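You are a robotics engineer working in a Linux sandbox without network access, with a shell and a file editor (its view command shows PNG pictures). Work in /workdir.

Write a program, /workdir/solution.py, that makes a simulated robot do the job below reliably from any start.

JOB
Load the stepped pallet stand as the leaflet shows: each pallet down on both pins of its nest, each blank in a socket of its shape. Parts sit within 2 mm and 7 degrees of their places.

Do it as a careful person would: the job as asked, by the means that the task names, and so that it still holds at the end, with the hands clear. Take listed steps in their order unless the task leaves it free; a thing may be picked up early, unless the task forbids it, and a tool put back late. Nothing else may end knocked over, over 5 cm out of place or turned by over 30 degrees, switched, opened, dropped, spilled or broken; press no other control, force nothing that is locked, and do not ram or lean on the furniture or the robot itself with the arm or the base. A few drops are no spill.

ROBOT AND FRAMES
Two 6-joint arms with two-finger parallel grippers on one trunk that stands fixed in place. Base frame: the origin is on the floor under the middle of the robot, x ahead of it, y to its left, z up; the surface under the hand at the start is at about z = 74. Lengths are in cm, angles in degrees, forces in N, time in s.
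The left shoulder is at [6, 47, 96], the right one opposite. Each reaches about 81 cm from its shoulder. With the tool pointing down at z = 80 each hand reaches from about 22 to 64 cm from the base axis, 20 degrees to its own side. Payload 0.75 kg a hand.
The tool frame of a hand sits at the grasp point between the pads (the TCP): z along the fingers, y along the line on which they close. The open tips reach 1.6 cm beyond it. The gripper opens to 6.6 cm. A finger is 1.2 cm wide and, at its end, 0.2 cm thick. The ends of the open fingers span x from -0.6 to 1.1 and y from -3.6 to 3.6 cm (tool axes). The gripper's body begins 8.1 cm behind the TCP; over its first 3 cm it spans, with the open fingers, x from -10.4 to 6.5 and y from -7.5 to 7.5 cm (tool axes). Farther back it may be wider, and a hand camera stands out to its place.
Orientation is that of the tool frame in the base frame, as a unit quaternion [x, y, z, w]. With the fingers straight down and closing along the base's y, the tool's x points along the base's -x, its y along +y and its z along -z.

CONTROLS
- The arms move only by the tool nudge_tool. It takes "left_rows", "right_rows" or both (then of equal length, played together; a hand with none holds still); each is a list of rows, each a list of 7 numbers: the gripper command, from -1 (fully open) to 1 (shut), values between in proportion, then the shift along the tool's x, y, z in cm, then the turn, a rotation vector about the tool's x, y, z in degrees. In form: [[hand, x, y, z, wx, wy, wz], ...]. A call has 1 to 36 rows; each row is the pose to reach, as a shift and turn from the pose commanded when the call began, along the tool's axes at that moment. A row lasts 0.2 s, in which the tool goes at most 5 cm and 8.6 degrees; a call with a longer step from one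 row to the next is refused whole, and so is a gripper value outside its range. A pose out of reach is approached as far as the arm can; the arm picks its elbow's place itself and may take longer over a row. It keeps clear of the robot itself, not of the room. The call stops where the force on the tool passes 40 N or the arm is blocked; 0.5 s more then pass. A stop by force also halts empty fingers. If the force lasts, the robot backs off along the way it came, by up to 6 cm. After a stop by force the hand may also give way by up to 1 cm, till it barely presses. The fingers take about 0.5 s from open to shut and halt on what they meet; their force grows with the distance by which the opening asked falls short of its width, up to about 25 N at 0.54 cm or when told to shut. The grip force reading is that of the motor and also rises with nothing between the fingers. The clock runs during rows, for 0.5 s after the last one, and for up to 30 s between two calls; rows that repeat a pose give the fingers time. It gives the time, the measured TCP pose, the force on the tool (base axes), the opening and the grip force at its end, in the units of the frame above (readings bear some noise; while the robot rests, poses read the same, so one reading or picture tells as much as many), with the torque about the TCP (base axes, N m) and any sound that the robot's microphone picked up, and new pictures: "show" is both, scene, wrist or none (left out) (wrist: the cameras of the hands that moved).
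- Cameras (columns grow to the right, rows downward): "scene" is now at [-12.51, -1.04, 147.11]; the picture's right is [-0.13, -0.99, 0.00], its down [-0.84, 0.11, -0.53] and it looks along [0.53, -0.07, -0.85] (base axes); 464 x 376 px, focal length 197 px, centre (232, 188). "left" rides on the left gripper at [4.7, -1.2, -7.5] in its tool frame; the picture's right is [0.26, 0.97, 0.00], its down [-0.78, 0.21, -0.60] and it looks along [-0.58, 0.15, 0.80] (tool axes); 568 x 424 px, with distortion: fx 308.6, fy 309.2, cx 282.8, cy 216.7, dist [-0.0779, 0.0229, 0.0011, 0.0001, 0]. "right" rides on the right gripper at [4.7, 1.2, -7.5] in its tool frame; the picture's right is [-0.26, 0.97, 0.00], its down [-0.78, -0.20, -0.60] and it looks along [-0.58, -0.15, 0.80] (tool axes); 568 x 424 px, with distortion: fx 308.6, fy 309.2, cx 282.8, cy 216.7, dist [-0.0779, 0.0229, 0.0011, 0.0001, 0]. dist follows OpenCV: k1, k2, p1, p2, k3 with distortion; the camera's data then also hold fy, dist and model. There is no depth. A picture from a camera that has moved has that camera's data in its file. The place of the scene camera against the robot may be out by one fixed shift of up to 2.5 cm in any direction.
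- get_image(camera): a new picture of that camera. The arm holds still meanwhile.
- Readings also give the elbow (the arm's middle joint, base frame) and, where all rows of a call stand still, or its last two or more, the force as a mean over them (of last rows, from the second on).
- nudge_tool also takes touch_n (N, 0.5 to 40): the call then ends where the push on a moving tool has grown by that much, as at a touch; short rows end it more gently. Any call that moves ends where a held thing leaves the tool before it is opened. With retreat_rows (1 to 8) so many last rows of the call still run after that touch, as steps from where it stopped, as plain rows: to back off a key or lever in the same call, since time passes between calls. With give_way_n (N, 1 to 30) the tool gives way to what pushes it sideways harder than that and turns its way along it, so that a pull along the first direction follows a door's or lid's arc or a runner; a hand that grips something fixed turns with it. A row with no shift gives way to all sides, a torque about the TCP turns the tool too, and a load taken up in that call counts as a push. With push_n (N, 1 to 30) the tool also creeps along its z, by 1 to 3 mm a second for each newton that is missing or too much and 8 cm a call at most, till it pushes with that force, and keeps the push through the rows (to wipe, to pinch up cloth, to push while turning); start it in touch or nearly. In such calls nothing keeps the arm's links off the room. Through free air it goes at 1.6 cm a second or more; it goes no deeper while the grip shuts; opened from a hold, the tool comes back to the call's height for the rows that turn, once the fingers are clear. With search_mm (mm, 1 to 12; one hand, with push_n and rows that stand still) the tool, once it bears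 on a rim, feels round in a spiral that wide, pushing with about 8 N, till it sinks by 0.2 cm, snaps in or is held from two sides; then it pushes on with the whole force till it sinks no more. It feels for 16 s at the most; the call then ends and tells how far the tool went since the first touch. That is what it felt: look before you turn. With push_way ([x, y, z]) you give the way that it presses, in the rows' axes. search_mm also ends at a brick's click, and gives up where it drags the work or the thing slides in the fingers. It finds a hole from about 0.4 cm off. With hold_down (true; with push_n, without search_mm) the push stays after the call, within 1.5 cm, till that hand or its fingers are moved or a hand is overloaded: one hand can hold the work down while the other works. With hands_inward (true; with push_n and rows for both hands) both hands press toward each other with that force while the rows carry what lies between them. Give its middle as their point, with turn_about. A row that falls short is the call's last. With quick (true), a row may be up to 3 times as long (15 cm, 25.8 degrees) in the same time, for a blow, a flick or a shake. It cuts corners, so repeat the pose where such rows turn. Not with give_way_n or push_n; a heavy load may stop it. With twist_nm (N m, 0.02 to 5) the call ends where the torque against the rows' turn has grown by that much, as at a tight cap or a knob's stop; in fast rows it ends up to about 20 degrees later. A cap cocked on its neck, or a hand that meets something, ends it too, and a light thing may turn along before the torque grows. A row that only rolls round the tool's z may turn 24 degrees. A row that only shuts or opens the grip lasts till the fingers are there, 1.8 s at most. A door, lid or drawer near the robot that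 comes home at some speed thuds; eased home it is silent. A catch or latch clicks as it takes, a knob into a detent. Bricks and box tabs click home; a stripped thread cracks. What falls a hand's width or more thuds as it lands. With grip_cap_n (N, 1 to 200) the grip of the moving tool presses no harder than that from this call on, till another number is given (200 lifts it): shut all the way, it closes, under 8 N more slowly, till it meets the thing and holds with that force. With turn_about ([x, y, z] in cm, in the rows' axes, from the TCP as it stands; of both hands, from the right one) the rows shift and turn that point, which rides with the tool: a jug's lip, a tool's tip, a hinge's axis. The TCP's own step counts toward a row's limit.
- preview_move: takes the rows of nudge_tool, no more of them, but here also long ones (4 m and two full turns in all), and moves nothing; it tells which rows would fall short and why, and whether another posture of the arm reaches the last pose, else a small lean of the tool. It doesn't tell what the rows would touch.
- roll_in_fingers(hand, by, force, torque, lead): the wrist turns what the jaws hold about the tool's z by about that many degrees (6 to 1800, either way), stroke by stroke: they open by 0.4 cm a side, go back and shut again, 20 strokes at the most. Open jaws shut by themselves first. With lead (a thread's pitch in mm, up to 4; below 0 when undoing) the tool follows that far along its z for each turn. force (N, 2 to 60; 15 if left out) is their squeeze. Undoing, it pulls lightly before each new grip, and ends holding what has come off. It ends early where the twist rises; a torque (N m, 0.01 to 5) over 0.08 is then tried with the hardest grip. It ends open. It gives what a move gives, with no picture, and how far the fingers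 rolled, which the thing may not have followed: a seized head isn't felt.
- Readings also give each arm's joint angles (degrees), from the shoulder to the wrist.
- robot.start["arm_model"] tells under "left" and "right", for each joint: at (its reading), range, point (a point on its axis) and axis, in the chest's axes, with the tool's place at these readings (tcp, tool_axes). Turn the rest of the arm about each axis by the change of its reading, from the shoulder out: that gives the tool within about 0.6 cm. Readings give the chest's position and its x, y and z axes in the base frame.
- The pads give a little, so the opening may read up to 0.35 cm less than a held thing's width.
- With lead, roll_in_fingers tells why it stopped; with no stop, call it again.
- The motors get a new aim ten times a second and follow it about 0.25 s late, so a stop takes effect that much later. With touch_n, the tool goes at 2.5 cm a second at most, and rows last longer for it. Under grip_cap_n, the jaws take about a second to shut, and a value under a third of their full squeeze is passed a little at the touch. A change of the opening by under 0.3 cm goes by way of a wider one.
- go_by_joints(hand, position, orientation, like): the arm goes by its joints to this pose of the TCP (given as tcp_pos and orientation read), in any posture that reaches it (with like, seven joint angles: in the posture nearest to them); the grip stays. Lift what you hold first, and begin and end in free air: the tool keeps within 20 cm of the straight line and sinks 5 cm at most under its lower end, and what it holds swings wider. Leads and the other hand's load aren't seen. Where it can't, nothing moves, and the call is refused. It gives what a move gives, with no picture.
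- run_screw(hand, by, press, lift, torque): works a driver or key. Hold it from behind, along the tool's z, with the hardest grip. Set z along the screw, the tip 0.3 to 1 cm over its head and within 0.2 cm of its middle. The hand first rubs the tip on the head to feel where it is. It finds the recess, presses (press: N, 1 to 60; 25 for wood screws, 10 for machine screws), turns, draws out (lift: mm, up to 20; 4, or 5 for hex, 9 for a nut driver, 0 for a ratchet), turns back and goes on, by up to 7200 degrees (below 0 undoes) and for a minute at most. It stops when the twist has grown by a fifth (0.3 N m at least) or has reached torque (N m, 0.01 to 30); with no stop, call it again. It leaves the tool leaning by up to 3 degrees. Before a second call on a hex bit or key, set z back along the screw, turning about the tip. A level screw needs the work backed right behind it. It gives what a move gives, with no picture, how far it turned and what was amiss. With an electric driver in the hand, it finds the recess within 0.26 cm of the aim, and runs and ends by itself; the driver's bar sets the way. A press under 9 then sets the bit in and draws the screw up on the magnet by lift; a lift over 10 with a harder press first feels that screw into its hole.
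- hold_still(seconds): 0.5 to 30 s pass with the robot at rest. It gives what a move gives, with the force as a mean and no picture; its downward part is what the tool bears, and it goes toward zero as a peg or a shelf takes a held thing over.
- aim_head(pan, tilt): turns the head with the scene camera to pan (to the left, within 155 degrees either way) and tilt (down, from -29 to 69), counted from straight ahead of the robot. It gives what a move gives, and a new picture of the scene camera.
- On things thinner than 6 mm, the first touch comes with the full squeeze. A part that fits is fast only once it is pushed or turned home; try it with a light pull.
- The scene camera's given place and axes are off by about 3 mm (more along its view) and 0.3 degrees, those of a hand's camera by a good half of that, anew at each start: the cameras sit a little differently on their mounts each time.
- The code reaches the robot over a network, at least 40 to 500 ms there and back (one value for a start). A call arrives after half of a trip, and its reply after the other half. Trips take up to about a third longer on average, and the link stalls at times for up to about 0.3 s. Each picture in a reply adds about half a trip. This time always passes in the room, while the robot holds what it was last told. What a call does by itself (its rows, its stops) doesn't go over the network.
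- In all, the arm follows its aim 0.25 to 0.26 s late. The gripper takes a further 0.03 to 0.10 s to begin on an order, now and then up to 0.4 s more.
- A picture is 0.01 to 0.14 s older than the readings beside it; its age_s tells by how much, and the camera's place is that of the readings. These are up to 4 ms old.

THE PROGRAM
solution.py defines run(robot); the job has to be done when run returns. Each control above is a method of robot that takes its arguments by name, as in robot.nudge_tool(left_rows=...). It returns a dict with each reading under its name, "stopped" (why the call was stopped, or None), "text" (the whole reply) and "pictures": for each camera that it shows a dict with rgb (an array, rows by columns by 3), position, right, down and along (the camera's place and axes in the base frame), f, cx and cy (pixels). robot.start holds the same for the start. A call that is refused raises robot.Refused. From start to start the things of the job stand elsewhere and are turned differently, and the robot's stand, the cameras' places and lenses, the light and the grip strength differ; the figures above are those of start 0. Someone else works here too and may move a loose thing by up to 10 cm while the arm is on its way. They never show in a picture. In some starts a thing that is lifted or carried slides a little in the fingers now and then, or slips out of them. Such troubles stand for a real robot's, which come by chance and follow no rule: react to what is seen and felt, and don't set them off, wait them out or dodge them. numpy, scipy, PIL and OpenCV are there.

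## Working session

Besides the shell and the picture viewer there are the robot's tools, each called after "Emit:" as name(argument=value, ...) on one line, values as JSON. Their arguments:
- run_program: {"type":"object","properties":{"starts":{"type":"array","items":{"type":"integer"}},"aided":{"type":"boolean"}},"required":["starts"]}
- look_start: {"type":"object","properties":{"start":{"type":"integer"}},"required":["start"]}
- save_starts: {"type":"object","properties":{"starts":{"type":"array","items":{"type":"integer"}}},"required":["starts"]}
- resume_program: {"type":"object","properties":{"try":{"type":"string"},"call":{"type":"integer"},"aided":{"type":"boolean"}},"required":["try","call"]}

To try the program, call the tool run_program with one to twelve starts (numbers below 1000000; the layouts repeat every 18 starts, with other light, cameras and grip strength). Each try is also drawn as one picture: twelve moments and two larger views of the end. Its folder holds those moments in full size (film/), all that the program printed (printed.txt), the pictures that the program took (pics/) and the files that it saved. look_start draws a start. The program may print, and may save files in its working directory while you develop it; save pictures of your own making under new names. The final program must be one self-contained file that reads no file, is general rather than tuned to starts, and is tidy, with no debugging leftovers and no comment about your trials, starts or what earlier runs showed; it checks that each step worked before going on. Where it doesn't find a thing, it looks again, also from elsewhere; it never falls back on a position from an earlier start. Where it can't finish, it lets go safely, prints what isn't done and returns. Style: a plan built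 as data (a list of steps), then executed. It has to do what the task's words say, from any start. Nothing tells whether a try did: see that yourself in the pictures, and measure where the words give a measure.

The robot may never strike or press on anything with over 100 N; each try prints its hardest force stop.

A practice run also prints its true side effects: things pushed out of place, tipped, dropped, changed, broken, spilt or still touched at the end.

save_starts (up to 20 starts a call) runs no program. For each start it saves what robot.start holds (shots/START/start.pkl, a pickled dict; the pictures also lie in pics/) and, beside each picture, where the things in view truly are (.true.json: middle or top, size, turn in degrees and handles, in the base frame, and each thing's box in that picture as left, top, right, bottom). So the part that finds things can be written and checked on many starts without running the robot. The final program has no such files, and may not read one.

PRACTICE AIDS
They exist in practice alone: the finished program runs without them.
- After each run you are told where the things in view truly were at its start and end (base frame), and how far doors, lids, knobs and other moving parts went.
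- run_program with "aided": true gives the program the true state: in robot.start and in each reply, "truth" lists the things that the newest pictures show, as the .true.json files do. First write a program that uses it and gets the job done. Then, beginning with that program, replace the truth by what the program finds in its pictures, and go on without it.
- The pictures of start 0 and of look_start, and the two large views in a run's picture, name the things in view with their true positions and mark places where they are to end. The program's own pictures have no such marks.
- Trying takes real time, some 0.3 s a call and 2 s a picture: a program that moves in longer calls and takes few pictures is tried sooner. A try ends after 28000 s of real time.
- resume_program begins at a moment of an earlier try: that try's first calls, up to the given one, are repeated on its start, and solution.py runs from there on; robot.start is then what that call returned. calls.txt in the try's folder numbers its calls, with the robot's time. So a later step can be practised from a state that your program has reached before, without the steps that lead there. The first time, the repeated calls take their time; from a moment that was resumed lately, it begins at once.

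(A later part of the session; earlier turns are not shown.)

```bash
cd /workdir && cat src/40_arm.py src/45_room.py
```

```text
# ------------------------------------------------------------------ the arms

FINGERS_DOWN = pose(turn=(0, 180, 0))


def twists(axes, centres, point):
    """How a point moves and turns for a degree about each of some axes; one column each."""
    return np.vstack([np.radians(np.cross(axes, point - centres)).T, np.transpose(axes)])


class Linkage:
    """The joints of one arm, counted the same way round on both sides."""

    def __init__(self, model, chest):
        points, at = np.array(model["point"]) + chest, model["at"]
        upper = points[3] - points[1]
        self.shoulder = points[1]
        self.upper, self.fore = norm(upper), norm(points[5] - points[3])
        self.hand = norm(np.array(model["tcp"]) + chest - points[5])
        ahead = np.cross(model["axis"][1], Z)
        self.crank = np.degrees(np.arctan2(upper @ ahead, upper[2])) - at[1]
        self.low, self.high = np.delete(np.array(model["range"]), 2, axis=0).T

    def links(self, q):
        """The frames of the six joints and of the tool."""
        turns = np.radians(np.asarray(q) + [0, self.crank, -self.crank, 0, 0, 0])
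        steps = np.tile(np.eye(4), (7, *turns.shape[:-1], 1, 1))
        for k, (i, j) in enumerate(((0, 1), (2, 0), (2, 0), (0, 1), (2, 0), (0, 1))):
            steps[k, ..., i, i] = steps[k, ..., j, j] = np.cos(turns[..., k])
            steps[k, ..., j, i], steps[k, ..., i, j] = np.sin(turns[..., k]), -np.sin(turns[..., k])
        for k, shift in ((0, self.shoulder), (2, self.upper * Z), (4, self.fore * Z), (6, self.hand * Z)):
            steps[k, ..., :3, 3] = shift
        return list(itertools.accumulate(steps, np.matmul))

    def tool(self, q):
        return self.links(q)[-1]

    def slopes(self, q, point):
        """How a point that rides with the tool moves and turns for a degree of each joint."""
        frames = np.array(self.links(q)[:6])
        return twists(frames[range(6), :3, (2, 1, 1, 2, 1, 2)], frames[:, :3, 3], point)

    def angles(self, tools):
        """Joint angles for tool poses, with the elbow up and the wrist bent down."""
        out = tools[..., :3, 3] - self.hand * tools[..., :3, 2] - self.shoulder
        span = norm(out)
        swing = np.arctan2(out[..., 1], out[..., 0])
        cosine = (span ** 2 - self.upper ** 2 - self.fore ** 2) / (2 * self.upper * self.fore)
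        elbow = np.arccos(np.clip(cosine, -1, 1))
        lean = (np.arctan2(norm(out[..., :2]), out[..., 2])
                - np.arctan2(self.fore * np.sin(elbow), self.upper + self.fore * np.cos(elbow)))
        side = np.stack([-np.sin(swing), np.cos(swing), 0 * swing], axis=-1)
        along = np.cross(side, Z) * np.sin(lean + elbow)[..., None] + Z * np.cos(lean + elbow)[..., None]
        wrist = np.stack([np.cross(side, along), side, along], axis=-2) @ tools[..., :3, :3]
        q = np.stack([swing, lean, elbow, np.arctan2(wrist[..., 1, 2], wrist[..., 0, 2]),
                      np.arccos(np.clip(wrist[..., 2, 2], -1, 1)),
                      np.arctan2(wrist[..., 2, 1], -wrist[..., 2, 0])], axis=-1)
        return np.degrees(q) + [0, -self.crank, self.crank, 0, 0, 0]

    def leeway(self, tools, offsets):
        """Degrees left to the nearest joint stop, straight elbow or straight wrist."""
        q = self.angles(tools) - offsets
        low = np.maximum(self.low, [-120, -90, self.crank + 10, -100, 12, -180])
        high = np.minimum(self.high, [120, 180, 165, 100, 180, 180])
        return np.minimum(q - low, high - q).min(axis=-1)

    def forearm(self, tools):
        """Points under the forearm."""
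        frames = self.links(self.angles(tools))
        elbow, wrist = frames[2][..., None, :3, 3], frames[4][..., None, :3, 3]
        return wrist + np.linspace(0.1, 0.7, 7)[:, None] * (elbow - wrist) - 3.5 * Z


class Eye:
    """A hand's camera: where it sits on the tool, and what the fingers hide from it."""

    def __init__(self, view, tool, opening):
        self.lens = view
        self.listed = inverse(tool) @ view.read
        fit = view.fit(finger_outlines(opening), inverse(self.listed), [0.3] * 3 + [0.01] * 3, (24, 12, 6, 3))
        self.mount = inverse(fit.pose) if fit.share > 0.5 else self.listed
        self.share = fit.share  # DEV
        columns, rows = (np.arange(1.5, size, 4) for size in view.size)
        self.grid = (len(rows), len(columns))
        self.sights = carry(self.mount, 30 * view.rays(np.stack(np.meshgrid(columns, rows), axis=-1)))
        self.masks = {}
        fingers = view.rgb[~widened(self.free(opening), 10)] + 0.5
        self.white = np.median(fingers / fingers.mean(axis=1, keepdims=True), axis=0)

    def free(self, opening):
        """Which pixels the fingers leave free."""
        opening = round(opening * 20) / 20
        if opening not in self.masks:
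            hidden = fingers_shape(opening).hides(self.sights, self.mount[:3, 3], 0.03)
            hidden = cv2.resize(hidden.reshape(self.grid).astype(np.float32), tuple(self.lens.size))
            self.masks[opening] = blurred(hidden, 2) < 0.15
        return self.masks[opening]

    def sees(self, points, opening, border=8):
        """Which points, given in the tool's frame, come into the picture."""
        seen = carry(inverse(self.mount), points)
        self.lens.free = self.free(opening)
        return (seen[..., 2] > 3) & self.lens.shows(self.lens.pixels(seen), border)


class Calibration:
    """The stand's place and the errors of both arms' readings, from sights of the stand."""

    ARM = {"left": slice(4, 16), "right": slice(16, 28)}
    DOUBT = np.r_[50, 50, 0.5, 50, np.tile(np.r_[1.2, 0.8, 0.8, 3.5, 2, 2.5, [0.04] * 3, [0.2] * 3], 2)]
    NOISE = np.diag(np.square([0.04] * 3 + [0.08] * 3))

    def __init__(self, bench):
        self.prior = np.r_[40, 0, bench, np.zeros(25)]
        self.values = self.prior.copy()
        self.sights = {side: [] for side in self.ARM}

    @property
    def stand(self):
        return pose(self.values[:3], self.values[3] * Z)

    def offsets(self, arm):
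        return self.values[self.ARM[arm.side]][:6]

    def mount(self, arm):
        shift, turn = self.values[self.ARM[arm.side]][6:].reshape(2, 3)
        return pose(TIP + shift, turn) @ pose(-TIP) @ arm.eye.mount

    def add(self, arm, fit):
        sights = self.sights[arm.side]
        sights.append((arm, arm.joints, fit))
        if len(sights) > 14:
            postures = np.array([joints for _, joints, _ in sights])
            apart = norm(postures[:, None] - postures) + np.tril(np.full((len(sights),) * 2, np.inf))
            del sights[apart.min(axis=1).argmin()]
        for tolerance in (1e4, 1e3, 100, 20, 20) if len(sights) < 5 else (20, 20):
            self._refine(tolerance)

    def _refine(self, tolerance):
        knowledge = np.diag(self.DOUBT ** -2)
        pull = knowledge @ (self.prior - self.values)
        stand = self.stand
        for arm, joints, fit in itertools.chain(*self.sights.values()):
            joints = joints + self.offsets(arm)
            tip = arm.linkage.tool(joints) @ pose(TIP)
            seen = stand @ inverse(fit.pose) @ inverse(self.mount(arm)) @ pose(TIP)
            miss = np.r_[gap(tip, seen)]
            by_stand = np.c_[np.eye(6, 3), twists(np.eye(3), stand[:3, 3], seen[:3, 3])]
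            slope = np.zeros((6, len(self.values)))
            slope[:, :4] = -by_stand[:, [0, 1, 2, 5]]
            slope[:, self.ARM[arm.side]] = np.c_[arm.linkage.slopes(joints, tip[:3, 3]), np.kron(np.eye(2), tip[:3, :3])]
            trust = np.linalg.inv(by_stand @ fit.spread @ by_stand.T * 4 + self.NOISE)
            trust /= 1 + miss @ trust @ miss / tolerance
            knowledge = knowledge + slope.T @ trust @ slope
            pull = pull + slope.T @ trust @ miss
        self.values = self.values + np.linalg.solve(knowledge, pull)


class Trouble(Exception):
    """A step did not go as meant."""


class Arm:
    """Moves one hand.  The poses that it takes and gives are true ones, not readings."""

    WIDEST = 6.6
    FRICTION = np.array([0.12, 0.64, 0.24, 0.12, 0.11, 0.06])  # degrees by which a joint trails its command
    SAG = 0.025 * np.eye(6)[1]  # degrees for each cm that the wrist is out from the shoulder

    def __init__(self, robot, side, calibration):
        self.robot, self.side, self.calibration = robot, side, calibration
        self.linkage = Linkage(robot.start["arm_model"][side], np.array(robot.start["chest position"]))
        self.reply = robot.start
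        self.joints = self.linkage.angles(self.reading())
        self.eye = Eye(View(robot.start["pictures"][side]), self.reading(), self.opening)
        self.command, self.drag, self.touching = self.joints, np.zeros(6), False
        self.grip = -1.0
        self.load = None  # the part in the fingers
        self.hold = self.taken = None  # its pose in the tool's frame: as last seen, and as it was taken

    def reading(self):
        turn = Rotation.from_quat(self.reply[f"{self.side}_orientation"]).as_rotvec(degrees=True)
        return pose(self.reply[f"{self.side}_tcp_pos"], turn)

    @property
    def opening(self):
        return self.reply[f"{self.side}_gripper_width"]

    @property
    def tool(self):
        return self.linkage.tool(self.joints + self.calibration.offsets(self))

    @property
    def mount(self):
        return self.calibration.mount(self)

    @property
    def camera(self):
        return self.tool @ self.mount

    def leeway(self, tools):
        return self.linkage.leeway(tools, self.calibration.offsets(self))

    def view(self, picture=None):
        view = View(picture or self.robot.get_image(camera=self.side)["pictures"][self.side])
        view.free, view.white = self.eye.free(self.opening), self.eye.white
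        self.joints = self.linkage.angles(view.read @ inverse(self.eye.listed))
        return view

    def commands(self, path):
        """What the joints must be told, against sag and friction, to go along a path of readings."""
        drags, extreme = [self.drag], path[0]
        for joints in path[1:]:
            drags.append(np.where(abs(joints - extreme) > 0.03, np.sign(joints - extreme), drags[-1]))
            extreme = np.where((joints - extreme) * drags[-1] > 0, joints, extreme)
        self.drag = drags[-1]
        out = norm((self.linkage.links(path)[4][:, :3, 3] - self.linkage.shoulder)[:, :2])
        commands = path + self.FRICTION * np.array(drags) - self.SAG * out[:, None]
        return np.vstack([self.command, commands]) if self.touching else commands

    def play(self, commands):
        """Sends one row for each command after the first, which is the present one."""
        for first in range(0, len(commands) - 1, 36):
            aims = self.linkage.tool(commands[first:first + 37])
            rows = [[self.grip, *step[:3, 3].tolist(), *turn_of(step).tolist()] for step in inverse(aims[0]) @ aims[1:]]
            self.reply = self.robot.nudge_tool(**{f"{self.side}_rows": rows})
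            self.joints, self.command = self.linkage.angles(self.reading()), commands[-1]
            stopped = self.reply["stopped"] or ("out of reach" if "out of reach" in self.reply["text"] else None)
            if self.load and self.opening < 0.8:
                self.load.pose, self.load, stopped = self.tool @ self.hold, None, "its fingers are empty"
            if stopped:
                self.touching = False
                raise Trouble(f"the {self.side} arm stopped ({stopped})")

    def follow(self, path, pace, settle):
        """Eases along a path of true joint angles."""
        if self.leeway(self.linkage.tool(path[-1])) < min(-6, self.leeway(self.tool) - 1.5):
            raise Trouble(f"the {self.side} arm does not reach")
        path = path - self.calibration.offsets(self)
        commands = self.commands(path)
        tools = self.linkage.tool(commands)
        turned = Rotation.from_matrix(tools[1:, :3, :3] @ tools[:-1, :3, :3].transpose(0, 2, 1))
        strides = np.max([norm(np.diff(tools[:, :3, 3], axis=0)) / 4.2, np.degrees(turned.magnitude()) / 7.8,
                          abs(np.diff(commands, axis=0)).max(axis=1) / 9], axis=0)
        progress = np.r_[0, np.cumsum(strides + 1e-6)] / pace
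        for count in itertools.count(1):
            ticks = np.arange(count) + 0.5
            speeds = np.minimum(1, np.minimum(ticks / 1.5, (count - ticks) / 2.5))
            if speeds.sum() >= progress[-1]:
                break
        marks = np.r_[0, np.cumsum(speeds) / speeds.sum(), np.ones(settle)] * progress[-1]
        self.touching = False
        self.play(np.array([np.interp(marks, progress, column) for column in commands.T]).T)
        trace("move", side=self.side, start=path[0], goal=path[-1], drag=self.drag, joints=self.joints, count=count, pace=pace)  # DEV

    def slide(self, goal, pace=0.4):
        """Moves the tool in a straight line through free air."""
        self.follow(self.linkage.angles(straight(self.tool, goal)), pace, 1)

    def lower(self, goal, pace=0.12):
        """Moves the tool gently toward a pose where it may touch; tells by how much it stays above it."""
        self.slide(goal, pace)
        self.touching = True
        return self.tool[2, 3] - goal[2, 3]

    def creep(self, point, shifts, turn=(0, 0, 0)):
        """Takes a point that rides with the tool through some small shifts, one to a row.

        The big joints stick most, so they only go on up or down, and the wrist does the steering.
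        """
        slopes = self.linkage.slopes(self.joints + self.calibration.offsets(self), point)
        means = np.c_[np.linalg.solve(slopes, np.eye(6)[2]), np.eye(6)[:, [0, 3, 4, 5]]]
        care = np.diag([50, 50, 25, 1, 1, 2.5])
        gains = means @ np.linalg.pinv(np.vstack([care @ slopes @ means, np.diag([0, 6, 1, 1, 1])]))[:, :6] @ care
        commands = [self.command]
        for step in np.diff(np.c_[shifts, np.tile(turn, (len(shifts), 1))] @ gains.T, axis=0, prepend=0):
            drag = np.where(abs(step) > 0.03, np.sign(step), self.drag)
            commands.append(commands[-1] + step + (drag - self.drag) * self.FRICTION * (0.4, 0, 0, 0.4, 0.4, 0.4))
            self.drag = drag
        self.touching = True
        self.play(np.array(commands))

    def set_opening(self, opening):
        """The opening that the fingers take with the next rows."""
        self.grip = float(np.clip(1 - 2 * opening / self.WIDEST, -1, 1))

    def jaws(self, opening):
        self.set_opening(opening)
        if abs(self.opening - min(opening, self.WIDEST)) > 0.15:
            self.play(np.array([self.command] * 3))


def straight(start, end):
    shift, turn = gap(start, end)
    count = 2 + int(norm(shift) / 0.7 + norm(turn) / 3)
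    return np.array([moved(start, shift * part, turn * part) for part in np.linspace(0, 1, count)])
# ------------------------------------------------------------------ keeping clear

def skin(corners, spacing):
    """Points all over the convex hull of some corners."""
    points = []
    for a, b, c in np.asarray(corners)[ConvexHull(corners).simplices]:
        count = int(max(norm(a - b), norm(b - c), norm(c - a)) / spacing * 2) + 1
        points += [a + (i * (b - a) + j * (c - a)) / count for i in range(count + 1) for j in range(count + 1 - i)]
    points = np.array(points)
    chosen = list(corners)
    nearest = norm(points[:, None] - np.asarray(corners)).min(axis=1)
    while nearest.max() > 0.7 * spacing:
        chosen.append(points[nearest.argmax()])
        nearest = np.minimum(nearest, norm(points - chosen[-1]))
    return np.array(chosen)


def box(*spans):
    return np.array(list(itertools.product(*spans)), float)


BLADE_SKIN = skin(BLADE, 0.9)
FINGER_SKIN = np.vstack([BLADE_SKIN[BLADE_SKIN[:, 2] > -2.5], skin(BLADE, 1.6), skin(KNUCKLE, 2)])
BODY_SKIN = np.vstack([skin(box(*spans), spacing) for *spans, spacing in (
    ((-2, 1.8), (-7.5, 7.5), (-10, -7.8), 1.8), ((1.8, 6.5), (-2.7, 2.7), (-10, -7.0), 1.8),
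    ((-11, -3), (-2.3, 2.3), (-14.5, -9.6), 2), ((-3.3, 3.3), (-3.3, 3.3), (-23, -9.5), 2.8))])
PLATFORM = box((-20, 18.3), (-63, 63), (76, 84))


class Relief:
    """The height of everything on the bench, also widened by a few margins."""

    CELL, CORNER, CELLS = 0.25, np.array([-10.0, -125.0]), (480, 920)
    MARGINS = (0.0, 0.25, 0.75, 1.5, 2.5)

    def __init__(self, bench, solids):
        heights = np.full(self.CELLS, bench, np.float32)
        for corners in sorted(solids, key=lambda corners: corners[:, 2].max()):
            outline = np.rint(16 * (corners[:, :2] - self.CORNER)[:, ::-1] / self.CELL).astype(np.int32)
            cv2.fillConvexPoly(heights, cv2.convexHull(outline), float(corners[:, 2].max()), shift=4)
        self.bench = bench
        self.heights = [cv2.dilate(heights, disc(margin / self.CELL)) for margin in self.MARGINS]

    def under(self, points, level=0):
        cells = ((points[..., :2] - self.CORNER) / self.CELL + 0.5).astype(np.int32)
        return self.heights[level][cells[..., 0].clip(0, self.CELLS[0] - 1), cells[..., 1].clip(0, self.CELLS[1] - 1)]

    def above(self, frames, points, level):
        """How far the lowest of some points, carried by each frame, is above what lies under it."""
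        placed = points @ frames[:, :3, :3].transpose(0, 2, 1) + frames[:, None, :3, 3]
        return (placed[..., 2] - self.under(placed, level)).min(axis=1, initial=np.inf)

    def room(self, arm, tools, opening):
        """For each pose of the hand: 0 if it would touch something, up to 3 if it is well clear."""
        fingers = np.vstack([on_finger(FINGER_SKIN, side, opening) for side in (-1, 1)])
        forearm = arm.linkage.forearm(tools)
        grade = np.zeros(len(tools), int)
        left = np.flatnonzero((forearm[..., 2] > self.under(forearm, 4)).all(axis=1))
        for level, (finger_gap, body_gap) in enumerate(((0.1, 0.4), (0.1, 1.2), (1.2, 2.0)), 1):
            left = left[self.above(tools[left], BODY_SKIN, level + 1) > body_gap]
            left = left[self.above(tools[left], fingers, level) > finger_gap]
            grade[left] = level
        return grade

    def in_sight(self, eyes, points):
        """Whether nothing stands between the eyes and the points."""
        way = unit(eyes - points)
        clear = np.ones(way.shape[:-1], bool)
        for distance in (1, 2, 3, 4, 5.5, 7, 9, 11, 13, 16):
            probes = points + np.minimum(distance, norm(eyes - points))[..., None] * way
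            clear &= probes[..., 2] > self.under(probes)
        return clear


def raised(arm, tool, rise):
    """A pose higher up, drawn in toward the shoulder as far as the arm's reach needs."""
    inward = unit((arm.linkage.shoulder - tool[:3, 3]) * (1, 1, 0))
    for draw in np.r_[np.arange(0, rise + 0.1, 0.5), -np.arange(0.5, rise, 0.5)]:
        higher = moved(tool, rise * Z + draw * inward)
        if arm.leeway(higher) > min(2, arm.leeway(tool) - 1):
            return higher
    return tool


def route(arm, goal, relief, load=np.zeros((0, 3))):
    """Joint angles along the lowest clear way to a pose: up, across and down."""
    start, linkage = arm.tool, arm.linkage
    rises = (0, 2, 4, 7, 10, 14, 19, 25)
    for up, down in sorted(itertools.product(rises, rises), key=lambda pair: sum(pair) + max(pair)):
        leave, arrive = (linkage.angles(straight(end, raised(arm, end, rise)))
                         for end, rise in ((start, up), (goal, down)))
        count = 3 + int((abs(arrive[-1] - leave[-1]) * (1, 1, 0.6, 0.4, 0.4, 0.2)).max() / 1.3)
        across = np.linspace(leave[-1], arrive[-1], count)
        tools = linkage.tool(across)
        ends = np.minimum(norm(tools[:, :3, 3] - start[:3, 3]), norm(tools[:, :3, 3] - goal[:3, 3])) < 1
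        if ((relief.above(tools, load, 3) > np.where(ends, -9, 1.3)).all()
                and (relief.room(arm, tools, arm.opening) >= np.where(ends, 2, 3)).all()):
            return np.vstack([leave, across, arrive[::-1]])
    raise Trouble("no clear way for the arm")


def lookouts(arm, bench):
    """A spread of easy poses well above the bench, to look around from."""
    q = np.random.default_rng(0).uniform((-100, -45, 25, -40, 20, -165), (100, 62, 150, 40, 115, 165), (30000, 6))
    tools = arm.linkage.tool(q)
    x, y, z = tools[:, :3, 3].T
    return tools[(abs(z - bench - 28) < 16) & (x > 20) & (y * np.sign(arm.linkage.shoulder[1]) > -20)
                 & (tools[:, 2, 2] < -0.4) & (arm.leeway(tools) > 8)][:4000]


def sharpness(arm, tools, points, relief, facing=Z):
    """For each pose, the pixels that a cm at each point would take up; zero where it isn't seen."""
    eyes = (tools @ arm.eye.mount)[:, :3, 3]
    links = eyes[:, None] - points
    steepness = unit(links) @ facing
    seen = arm.eye.sees((points - tools[:, None, :3, 3]) @ tools[:, :3, :3], arm.WIDEST - 1.4, 24) & (steepness > 0.45)
    which, where = np.nonzero(seen)
    seen[which, where] = relief.in_sight(eyes[which], points[where])
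    return seen * arm.eye.lens.focal[0] * np.sqrt(abs(steepness)) / norm(links)


def effort(arm, tools):
    """About how many seconds the way to each pose takes."""
    return abs(arm.linkage.angles(tools) - arm.joints).max(axis=-1) / 38
```

```bash
cd /workdir && cat src/30_vision.py src/35_find.py src/50_parts.py
```

```text
# ------------------------------------------------------------------ pictures

Fit = namedtuple("Fit", "pose share count spread")


def blurred(image, width):
    return cv2.GaussianBlur(image.astype(np.float32), (0, 0), width)


def disc(radius):
    return cv2.getStructuringElement(cv2.MORPH_ELLIPSE, (2 * int(radius) + 1,) * 2)


def widened(mask, radius):
    return cv2.dilate(mask.astype(np.uint8), disc(radius)) > 0


def slopes_of(tone):
    return [cv2.Scharr(tone, -1, *order, scale=1 / 32) for order in ((1, 0), (0, 1))]


def grain_of(tone, faint):
    """Edges as complex numbers: of size 0 to 1, at twice the angle of their normals."""
    right, down = slopes_of(tone)
    grain = np.square(right + 1j * down).sum(axis=2)
    return grain / (abs(grain) + faint ** 2)


class View:
    """One picture with its lens."""

    def __init__(self, picture):
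        self.rgb = np.ascontiguousarray(picture["rgb"], dtype=np.uint8)
        self.size = np.array(self.rgb.shape[1::-1])
        self.focal = np.array([picture["f"], picture.get("fy", picture["f"])])
        self.centre = np.array([picture["cx"], picture["cy"]])
        self.bend = np.asarray(picture.get("dist", np.zeros(5)), float)
        axes = np.array([picture["right"], picture["down"], picture["along"]]).T
        self.read = pose(picture["position"], turn_of(axes))
        self.free = np.ones(self.rgb.shape[:2], bool)
        self.white = np.ones(3)
        tone = 16 * np.sqrt(self.rgb + 8.0)
        tint = tone - tone.mean(axis=2, keepdims=True)
        self.tone = blurred(tone + 2 * tint / np.sqrt(1 + np.square(norm(tint) / 25))[..., None], 0.7)
        self.slopes = slopes_of(self.tone)

    def pixels(self, points):
        """Where points, given in the camera's frame, lie in the picture."""
        flat = np.clip(points[..., :2] / np.maximum(points[..., 2:], 0.05), -3, 3)
        x, y = flat[..., 0], flat[..., 1]
        k1, k2, p1, p2, k3 = self.bend
        r2 = np.minimum(x * x + y * y, 3.0)
        radial = 1 + r2 * (k1 + r2 * (k2 + r2 * k3))
        bent = np.stack([x * radial + 2 * p1 * x * y + p2 * (r2 + 2 * x * x),
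                         y * radial + 2 * p2 * x * y + p1 * (r2 + 2 * y * y)], axis=-1)
        return bent * self.focal + self.centre

    def rays(self, pixels):
        pixels = np.asarray(pixels, float).reshape(-1, 2)
        rays = at_height((pixels - self.centre) / self.focal, 1)
        for _ in range(8):
            rays[:, :2] += (pixels - self.pixels(rays)) / self.focal
        return unit(rays)

    def index(self, pixels):
        spots = np.clip(np.rint(pixels), 0, self.size - 1).astype(int)
        return spots[..., 1], spots[..., 0]

    def shows(self, pixels, border=3):
        return ((pixels >= border) & (pixels <= self.size - 1 - border)).all(axis=-1) & self.free[self.index(pixels)]

    def covered(self, solids):
        """The pixels that some convex solids take up, each given by its corners in the camera's frame."""
        mask = np.zeros(self.free.shape, np.uint8)
        for corners in solids:
            if np.ptp(corners, axis=0).max() > 12:
                parts = np.linspace(0, 1, 12)[:, None, None, None]
                corners = (corners + parts * (corners[:, None] - corners)).reshape(-1, 3)
            corners = corners[corners[:, 2] > 0.4 * norm(corners)]
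            if len(corners) > 2:
                cv2.fillConvexPoly(mask, cv2.convexHull(np.rint(self.pixels(corners)).astype(np.int32)), 1)
        return mask > 0

    def outline(self, shape, frame, others=()):
        """The visible edge points of a shape, with their pixels and normals."""
        eye = inverse(frame)[:3, 3]
        points, ways = shape.edges(eye)
        seen = carry(frame, points)
        keep = np.flatnonzero((seen[:, 2] > 2) & self.shows(self.pixels(seen)))
        for other, place in others:
            back = inverse(place)
            keep = keep[~other.hides(carry(back, seen[keep]), back[:3, 3], 0.08)]
        keep = keep[~shape.hides(points[keep], eye)]
        pixels = self.pixels(seen[keep])
        along = self.pixels(seen[keep] + 0.01 * ways[keep] @ frame[:3, :3].T) - pixels
        lengths = np.minimum(125 * norm(along) * seen[keep, 2] / self.focal[0], 1)
        spaced = np.diff(np.rint(np.cumsum(lengths)), prepend=0) > 0  # fewer points on edges that are seen end on
        normals = unit(along)[:, ::-1] * [-1, 1]
        return points[keep][spaced], pixels[spaced], normals[spaced]

    def contrast(self, pixels, normals):
        """The strength of the picture's edges across the normals, and along them."""
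        grid = pixels.astype(np.float32)
        right, down = (cv2.remap(slope, grid, None, cv2.INTER_CUBIC) for slope in self.slopes)
        nx, ny = normals[..., :1], normals[..., 1:]
        return norm(right * nx + down * ny), norm(right * ny - down * nx)

    def crossings(self, pixels, normals, reach):
        """Offsets and weights of the clearest edges met along each normal."""
        steps = np.arange(-reach - 1, reach + 1.1, 0.5 if reach < 5 else 1.0)
        probes = pixels[:, None] + steps[None, :, None] * normals[:, None]
        across, along = self.contrast(probes, normals[:, None].astype(np.float32))
        before, here, after = across[:, :-2], across[:, 1:-1], across[:, 2:]
        peak = (here > before) & (here >= after) & (here > 2 * along[:, 1:-1])
        peak &= self.shows(probes[:, 1:-1], 1)
        weight = np.where(peak & (here > 1.2), here ** 2 / (here ** 2 + 3.5 ** 2), 0)
        fine = 0.5 * (after - before) / np.maximum(2 * here - before - after, 1e-6)
        offset = steps[1:-1] + np.clip(fine, -1, 1) * (steps[1] - steps[0])
        best = np.argsort(-weight, axis=1)[:, :5]
        return np.take_along_axis(offset, best, 1), np.take_along_axis(weight, best, 1)

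    def search(self, shape, guesses, span, others=()):
        """Slides guessed poses across the picture by up to span cm; gives where they match, best first."""
        scale, half = 7, int(7 * (span + 7))
        middle = self.pixels(guesses[0][:3, 3])
        zoom = scale * max(guesses[0][2, 3], 5) / self.focal[0]
        warp, size = np.c_[zoom * np.eye(2), half - zoom * middle], (2 * half, 2 * half)
        tone = blurred(self.tone, 0.45 / zoom) if zoom < 0.7 else self.tone
        grain = grain_of(cv2.warpAffine(tone, warp, size, borderMode=cv2.BORDER_REPLICATE), 3)
        known = cv2.warpAffine(self.free.astype(np.uint8), warp, size) > 0
        layers = [np.where(known, np.maximum((grain * 1j ** (-k / 2)).real, 0) ** 2, 0.2) for k in range(8)]
        layers = np.array([blurred(layer, 1.0) for layer in layers])
        steps = np.arange(-int(scale * span / 2), int(scale * span / 2) + 1) * 2
        shifts = np.array(list(itertools.product(steps, steps)))
        matches = []
        for guess in guesses:
            _, pixels, normals = self.outline(shape, guess, others)
            if len(pixels) < 20:
                continue
            layer = np.rint(np.arctan2(normals[::2, 1], normals[::2, 0]) * 8 / np.pi).astype(int) % 8
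            spots = (np.rint(half + zoom * (pixels[::2] - middle)).astype(int) + shifts[:, None]).clip(0, 2 * half - 1)
            scores = layers[layer, spots[..., 1], spots[..., 0]].sum(axis=1) / (len(layer) + 10)
            before, after = self.rays([middle, middle + shifts[scores.argmax()] / zoom])
            matches.append((scores.max(), moved(guess, (after / after[2] - before / before[2]) * guess[2, 3])))
        return [frame for _, frame in sorted(matches, key=lambda match: -match[0])]

    def fit(self, shape, guess, slack, reaches=(8, 4, 2), others=(), anchor=None, axes=np.eye(3)):
        """Moves a shape from a guessed pose in the camera's frame onto the picture's edges.

        slack says how far it may stray from anchor, along and about the rows of axes (in its own frame).
        """
        frame, anchor = guess, guess if anchor is None else anchor
        springs = np.kron(np.eye(2), axes) / np.asarray(slack, float)[:, None]
        stiffness = springs.T @ springs
        for reach in reaches:
            points, pixels, normals = self.outline(shape, frame, others)
            if len(points) < 12:
                return Fit(guess, 0.0, 0, np.linalg.inv(stiffness))
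            offsets, weights = self.crossings(pixels, normals, reach)
            motions = np.concatenate([np.broadcast_to(np.eye(3), (len(points), 3, 3)),
                                      np.radians(np.cross(np.eye(3), points[:, None]))], axis=1)
            nudged = self.pixels(carry(frame, points[:, None] + 1e-3 * motions))
            slope = 1e3 * np.einsum("nkc,nc->nk", nudged - pixels[:, None], normals)
            for blur in reach * np.array([0.6, 0.6, 0.45, 0.45, 0.3, 0.3]):
                went = np.sum((self.pixels(carry(frame, points)) - pixels) * normals, axis=1)
                misses = offsets - went[:, None]
                belief = weights * np.exp(-0.5 * (misses / blur) ** 2)
                belief *= weights / (belief.sum(axis=1, keepdims=True) + 0.15)
                trust = 1 / (3 * blur ** 2)
                knowledge = trust * slope.T @ (slope * belief.sum(axis=1)[:, None]) + stiffness
                home = inverse(frame) @ anchor
                pull = trust * slope.T @ (belief * misses).sum(axis=1)
                step = np.linalg.solve(knowledge, pull + stiffness @ np.r_[home[:3, 3], turn_of(home)])
                frame = frame @ pose(step[:3], step[3:])
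        tolerance = np.hypot(0.9, shape.bevel * self.focal[0] / max(frame[2, 3], 5))
        found = (weights * np.exp(-0.5 * (misses / tolerance) ** 2)).max(axis=1)
        return Fit(frame, found.mean(), len(found), np.linalg.inv(knowledge))
# ------------------------------------------------------------------ finding the stand and the leaflet

def blobs(mask, smallest):
    """The pixels of each patch of a mask."""
    count, labels, stats, _ = cv2.connectedComponentsWithStats(mask.astype(np.uint8))
    for k in range(1, count):
        left, top, width, height, area = stats[k]
        if area >= smallest:
            yield np.argwhere(labels[top:top + height, left:left + width] == k)[:, ::-1] + (left, top)


def on_level(view, camera, pixels, z):
    """Where the rays through some pixels meet a level plane."""
    rays = view.rays(pixels) @ camera[:3, :3].T
    return camera[:3, 3] + rays * ((z - camera[2, 3]) / np.minimum(rays[:, 2:], -0.02))


def screw_heads(view):
    grey = blurred(view.rgb.mean(axis=2), 0.8)
    around = cv2.morphologyEx(grey, cv2.MORPH_CLOSE, np.ones((25, 25)))
    heads = []
    for patch in blobs((grey < 0.6 * around) & view.free, 5):
        short, long = np.linalg.eigvalsh(np.cov(patch.T) + np.eye(2) / 12)
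        if long < 7 * short and len(patch) > 9.5 * np.sqrt(short * long):
            heads.append(patch.mean(axis=0))
    return np.reshape(heads, (-1, 2))


def find_stand(view, camera, bench):
    """The stand's pose in the camera's frame, from the pattern of its screw heads."""
    heads = screw_heads(view)
    if len(heads) < 5:
        return None
    guesses = {}
    for first, second in ((k, k + 1) for k in range(12) if k % 4 < 3):
        spots = on_level(view, camera, heads, bench + SCREWS[first, 2])
        links = spots[:, None] - spots[None]
        length = SCREWS[first, 1] - SCREWS[second, 1]
        for a, b in np.argwhere((abs(norm(links) - length) < 1.2) & (links[..., 1] > 0.5 * length)):
            yaw = np.degrees(np.arctan2(-links[a, b, 0], links[a, b, 1]))
            frame = (inverse(camera) @ pose((spots[a] + spots[b]) / 2, yaw * Z)
                     @ pose(-(SCREWS[first] + SCREWS[second]) / 2))
            misses = norm(view.pixels(carry(frame, SCREWS))[:, None] - heads)
            pairs = tuple((k, misses[k].argmin()) for k in range(12) if misses[k].min() < 9)
            if len(pairs) >= 5:
                guesses[pairs] = frame
    fits = []
    for pairs in sorted(guesses, key=len, reverse=True)[:5]:
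        screws, matches = np.array(pairs).T

        def misfit(step, frame=guesses[pairs], screws=screws, matches=matches):
            drawn = view.pixels(carry(frame @ pose(step[:3], step[3:]), SCREWS[screws]))
            return np.r_[(drawn - heads[matches]).ravel(), 0.2 * step]

        step = least_squares(misfit, np.zeros(6), loss="soft_l1").x
        fits.append(view.fit(STAND, guesses[pairs] @ pose(step[:3], step[3:]), [2] * 3 + [5] * 3, (5, 3, 2)))
    fits = [fit for fit in fits if fit.share > 0.5 and fit.count > 1100]
    return max(fits, key=lambda fit: (fit.share - 0.4) * fit.count, default=None)


def colour_masks(view):
    """Which pixels have the pallets' colours and that of brass."""
    hue, saturation, value = cv2.split(cv2.cvtColor(blurred(view.rgb / view.white, 0.8), cv2.COLOR_RGB2HSV))
    vivid = view.free & (saturation * value > 14)
    return {name: vivid & (abs(wrap(hue - middle)) < width) & (saturation > least)
            for name, middle, width, least in (("red", 356, 20, 0.4), ("green", 135, 20, 0.33),
                                               ("blue", 222, 20, 0.33), ("brass", 46, 22, 0.42))}


def read_leaflet(view, camera, bench):
    """The board's pose, and the pallet colour that its view from above gives each nest."""
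    masks = colour_masks(view)
    inks = blurred(np.dstack([masks[colour] for colour in BLANK_FOR]), 1)
    ends = carry(BOARD_FACE, [[plan_spot(*nest) + end * Y for end in (-0.72, 0.72)] for nest in NESTS])

    def inked(points):
        return inks[view.index(view.pixels(points))].mean(axis=-2)

    pixels = 2 * np.argwhere(widened(inks.max(axis=2) > 0.3, 6)[::2, ::2])[:, ::-1]
    if not len(pixels):
        return None
    guesses = []
    for yaw in range(-130, -49, 5):
        turned = pose(turn=yaw * Z)
        middle = carry(turned, ends.mean(axis=(0, 1)))
        feet = on_level(view, camera, pixels, bench + middle[2]) - middle
        on, between = (np.sqrt(inked(carry(inverse(camera), feet[:, None, None] + carry(turned, spots))).max(axis=2))
                       for spots in (ends, ends + PLAN_PITCH[0] / 2 * X))
        scores = (on - between).mean(axis=1)
        guesses.append((scores.max(), inverse(camera) @ pose(feet[scores.argmax()]) @ turned))
    fit = view.fit(BOARD, max(guesses, key=lambda guess: guess[0])[1], (2, 2, 0.5, 0.5, 0.5, 8), (20, 14, 8, 4, 2))
    shares = inked(carry(fit.pose, ends))
    colours = [list(BLANK_FOR)[k] for k in shares.argmax(axis=1)]
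    trace("leaflet", share=fit.share, shares=shares)  # DEV
    if fit.share > 0.55 and shares.max(axis=1).min() > 0.25 and all(colours.count(c) == 3 for c in BLANK_FOR):
        return camera @ fit.pose, dict(zip(NESTS, colours))
    return None
# ------------------------------------------------------------------ finding the parts

Find = namedtuple("Find", "pose merit seen")
GREYS = ("steel", "aluminium")
CHART_CELL = 0.5
CHART = np.stack(np.meshgrid(np.arange(14, 92, CHART_CELL), np.arange(-118, 90, CHART_CELL), indexing="ij"), axis=-1)


def attitudes(kind, tilts, step):
    """Turns of a part about the upright, from each of some tilts, without those that look alike."""
    chosen = []
    for tilt, yaw in itertools.product(tilts, np.arange(0, 360, step)):
        frame = pose(turn=yaw * Z) @ tilt
        alike = np.einsum("aij,bij->ab", frame @ kind.twins, np.reshape(chosen, (-1, 4, 4)))
        if alike.max(initial=0) < 2 + 2 * np.cos(np.radians(0.7 * step)) and not (
                kind.is_round and yaw and abs(frame[2, 2]) > 0.99):
            chosen.append(frame)
    return chosen


ANY_TILT = [pose(turn=tilt * X) @ pose(turn=spin * Z) for tilt in range(0, 181, 30)
            for spin in np.linspace(0, 180, 1 + round(5 * np.sin(np.radians(tilt))), endpoint=False)]
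ATTITUDES = {name: [attitudes(kind, kind.rests[:1], 12), attitudes(kind, kind.rests[1:], 15),
                    attitudes(kind, ANY_TILT, 30)] for name, kind in KINDS.items()}


def edge_marks(pixels, normals):
    """Edge points as vectors that are close where both their places and their bearings are."""
    doubled = np.square(normals @ (1, 1j))
    return np.c_[pixels, 5 * doubled.real, 5 * doubled.imag]


class Glance:
    """One picture, searched for parts.

    stand is the shape of the stand with its load, and its pose; support is what a part may lie on.
    """

    def __init__(self, view, camera, stand, support):
        self.view, self.camera, self.support = view, camera, support
        self.back = inverse(camera)
        shape, frame = stand[0], self.back @ stand[1]
        self.others = [(shape, frame)]
        self.stand_edges = KDTree(edge_marks(*view.outline(shape, frame)[1:]))
        self.open = view.free & ~widened(view.covered(carry(frame, corners) for corners in shape.corners), 3)
        self.masks = colour_masks(view)
        self.painted = np.any([self.masks[colour] for colour in BLANK_FOR], axis=0)
        self.plain = view.free & ~widened(self.painted | self.masks["brass"], 2)
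        self.shade = self.shade_of(self.plain & self.open) + self.shade_of(self.plain & ~self.open)

    def shade_of(self, area):
        """How much brighter each pixel of an area is than those of it that lie around."""
        grey = blurred(self.view.rgb.mean(axis=2), 1)
        neutral = np.indices(grey[::4, ::4].shape).sum(axis=0) % 2 * 255
        width = np.clip(int(1.8 * self.view.focal[0] / (self.camera[2, 3] - self.support.bench)), 12, 40)
        usual = cv2.medianBlur(np.where(area[::4, ::4], grey[::4, ::4], neutral).astype(np.uint8), 2 * width + 1)
        return np.where(area, np.log((grey + 4) / (cv2.resize(usual, tuple(self.view.size)) + 4.0)), 0)

    def discount(self, name, place):
        """Leaves a seated pallet out of the search; what is light grey in its place stands out the more."""
        patch = self.patch(name, place)
        self.masks[name] &= ~widened(patch, 4)
        self.shade[patch & self.plain & (self.shade > -0.4)] = 0.45

    def from_above(self, height):
        """The pixels of the chart's cells at some height over the bench, and which are seen well."""
        cells = np.dstack([CHART, np.full(CHART.shape[:2], self.support.bench + height)])
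        seen = carry(self.back, cells)
        pixels = self.view.pixels(seen).astype(np.float32)
        steep = self.camera[2, 3] - cells[..., 2] > 0.5 * norm(seen)
        return pixels, steep & (norm(seen) < 56) & (seen[..., 2] > 4) & self.view.shows(pixels)

    def seeds(self, strayed):
        """Kinds and pixels where the colours hint at a part; on the stand only for kinds that have strayed."""
        pixels, seen = self.from_above(2)
        hints = {**self.masks, "steel": np.clip(-self.shade / 0.7, 0, 1.3), "aluminium": np.clip(self.shade / 0.4, 0, 1)}
        for name, hint in hints.items():
            hint = hint * (self.open | (name in strayed or name not in GREYS))
            flat = cv2.remap(hint.astype(np.float32), pixels, None, cv2.INTER_LINEAR) * seen
            strength = blurred(flat, 1.7) - blurred(flat, 5) if KINDS[name].is_blank else blurred(flat, 3.5)
            for cell in np.argwhere((strength > 0.25) & (strength >= cv2.dilate(strength, disc(5)))):
                yield name, pixels[tuple(cell)]

    def patch(self, name, place):
        return self.view.covered(carry(self.back @ place, corners) for corners in KINDS[name].shape.corners)

    def in_view(self, name, place):
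        """The share of a part that the picture would show."""
        kind = KINDS[name]
        points = carry(self.back @ place, kind.shape.points[::4])
        seen = (points[:, 2] > 3) & self.view.shows(self.view.pixels(points))
        for shape, frame in self.others:
            seen[seen] = ~shape.hides(carry(inverse(frame), points[seen]), inverse(frame)[:3, 3], -0.15)
        return seen.mean()

    def clarity(self, point):
        """How well the picture shows a place: 1 from half a metre straight above."""
        link = self.camera[:3, 3] - point
        return 50 / norm(link) * np.sqrt(max(unit(link)[2], 0))

    def judge(self, name, fit):
        """Adds to a fit's edges how well the colours fill its outline, and no more than that."""
        kind, place = KINDS[name], self.camera @ fit.pose
        whole = inner = self.patch(name, place)
        if name == "aluminium":
            inner = self.view.covered([carry(fit.pose, kind.corners[np.argsort(kind.corners @ place[2, :3])[4:]])])
        scale = self.view.focal[0] / max(fit.pose[2, 3], 8)
        before_stand = 2 * self.open[whole].sum() < self.view.free[whole].sum()
        known = self.open if name in GREYS and not before_stand else self.view.free
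        inner, ring = inner & known, widened(whole, 2 + 0.5 * scale) & ~widened(whole, 1 + 0.15 * scale) & known
        if inner.sum() < 20 or ring.sum() < 20:
            return Find(place, 0.0, 0.0)
        inside, outside = self.tell_apart(name, inner, ring)
        around = np.argwhere(ring) - np.argwhere(whole).mean(axis=0)
        spill = 2 * max(np.mean(outside & (around @ way > 0)) for way in polygon(1, 8))
        _, pixels, normals = self.view.outline(kind.shape, fit.pose)
        merit = fit.share + inside.mean() - spill - self.stray(pixels, inner, scale)
        if name == "aluminium" and before_stand:  # the treads have its colour, so their edges prove nothing
            borrowed = self.stand_edges.query(edge_marks(pixels, normals))[0] < 1 + 0.17 * scale
            merit -= max(borrowed.sum() / (len(borrowed) + 1) - 0.15, 0)
        if name == "steel":  # it has the colour of shadows, so its edges count for more
            merit += (fit.share - 0.6 + spill) / 2
        self.terms = getattr(self, 'terms', []) + [(merit, fit.share, inside.mean(), spill, fit.share + inside.mean() - spill - merit)]  # DEV
        return Find(place, merit, self.in_view(name, place))

    def tell_apart(self, name, inner, ring):
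        """Which pixels within an outline, and which around it, look like the part."""
        if name not in GREYS:
            glare = (self.shade[inner] > 0.3) & (name == "brass") & (self.masks[name][inner].mean() > 0.15)
            return self.masks[name][inner] | glare, self.masks[name][ring]
        brighter = np.mean(self.shade[inner]) - np.median(self.shade[ring])
        plausible = brighter > 0.15 if name == "aluminium" else self.shade[inner].mean() < -0.05
        inside, outside = self.view.tone[inner], self.view.tone[ring]
        swatches = [np.array([band.mean(axis=0) for band in np.array_split(tones[tones.sum(axis=1).argsort()], 3)])
                    for tones in (inside, outside)]
        own, other = (norm(np.vstack([inside, outside])[:, None] - swatch).min(axis=1) for swatch in swatches)
        return np.split((own + 2 < other) & plausible, [len(inside)])

    def stray(self, outline, inner, scale):
        """How much of the edges inside a part's outline its model does not account for."""
        columns, rows = np.rint(outline).astype(int).T
        drawn = np.zeros(inner.shape, bool)
        drawn[rows, columns] = True
        strength = sum(np.square(slope[inner]).sum(axis=1) for slope in self.view.slopes)
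        strength = np.square(strength / (strength + 25))
        return strength[~widened(drawn, 1.5 + 0.13 * scale)[inner]].sum() / (strength.sum() + 1)

    def resting(self, kind, frame, pixel):
        """The pose, turned like frame, in which a part seen at a pixel lies on its support."""
        ray = self.camera[:3, 3] + np.arange(5, 80, 0.05)[:, None] * (self.view.rays(pixel) @ self.camera[:3, :3].T)
        offset = frame[:3, :3] @ kind.middle
        middle = ray[(ray[:, 2] - offset[2] - kind.depth(frame) < self.support.under(ray)).argmax()]
        return moved(frame, middle - offset - frame[:3, 3])

    def refine(self, name, place, flat):
        """Fits a part from a guess: as lying flat on its support, or else as it may."""
        frame = self.back @ place
        first = np.clip(0.45 * self.view.focal[0] / max(frame[2, 3], 5), 4, 10)
        slack = (0.6, 0.6, 0.25, 0.5, 0.5, 15) if flat else (0.6, 0.6, 0.6, 15, 15, 15)
        fit = self.view.fit(KINDS[name].shape, frame, slack, (first, 3, 2), self.others, axes=place[:3, :3])
        return self.judge(name, fit)

    def follow(self, name, place, span=1.2):
        """Finds a part again near where it was."""
        flat = is_flat(KINDS[name], place)
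        matches = self.view.search(KINDS[name].shape, [self.back @ place], span, self.others)
        if not matches:
            return Find(place, 0.0, 0.0)
        spot = on_level(self.view, self.camera, self.view.pixels(matches[0][:3, 3]), place[2, 3])[0]
        return self.refine(name, moved(levelled(KINDS[name], place) if flat else place, spot - place[:3, 3]), flat)

    def pinpoint(self, name, place, others=None):
        """Fits the outline of a part that is close by and about where it is thought to be."""
        slack = (0.4, 0.4, 0.12, 0.3, 0.3, 8) if is_flat(KINDS[name], place) else (0.4, 0.4, 0.4, 6, 6, 6)
        fit = self.view.fit(KINDS[name].contour, self.back @ place, slack, (6, 3, 2), others or self.others,
                            axes=place[:3, :3])
        return fit._replace(pose=self.camera @ fit.pose)

    def identify(self, name, pixel):
        """The best pose for a part near a pixel: upright, else on a side, else leaning."""
        kind, best = KINDS[name], Find(None, 0.0, 0.0)
        least_seen, least_merit = (0.85, name in GREYS) if self.open[self.view.index(pixel)] else (0.5, 0.4)
        for stage, frames in enumerate(ATTITUDES[name]):
            guesses = [self.back @ self.resting(kind, frame, pixel) for frame in frames]
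            for match in self.view.search(kind.shape, guesses, 0.5 + 0.4 * kind.radius, self.others)[:2 + 2 * stage]:
                place = self.resting(kind, self.camera @ match, self.view.pixels(carry(match, kind.middle)))
                find = self.refine(name, place, stage < 2)
                find = find._replace(merit=find.merit - (0, 0.08, 0.3)[stage])
                best = max(best, find, key=lambda find: find.merit)
            hopeless = stage > 0 and (best.seen < least_seen or best.merit < least_merit)
            if best.merit > (1.65, 1.35, 0)[stage] or hopeless:
                break
        return best


def levelled(kind, place):
    """The pose turned about its origin onto the nearest side on which the part lies flat."""
    ups = np.array([rest @ twin for rest in kind.rests for twin in kind.twins])[:, 2, :3]
    if kind.is_round:
        ups = np.array([Z, -Z, unit(place[2, :3] * (1, 1, 0))])
    up = place[:3, :3] @ ups[(ups @ place[2, :3]).argmax()]
    return moved(place, turn=unit(np.cross(up, Z)) * np.degrees(np.arccos(min(up[2], 1))))


def is_flat(kind, place):
    return norm(gap(place, levelled(kind, place))[1]) < 7
```

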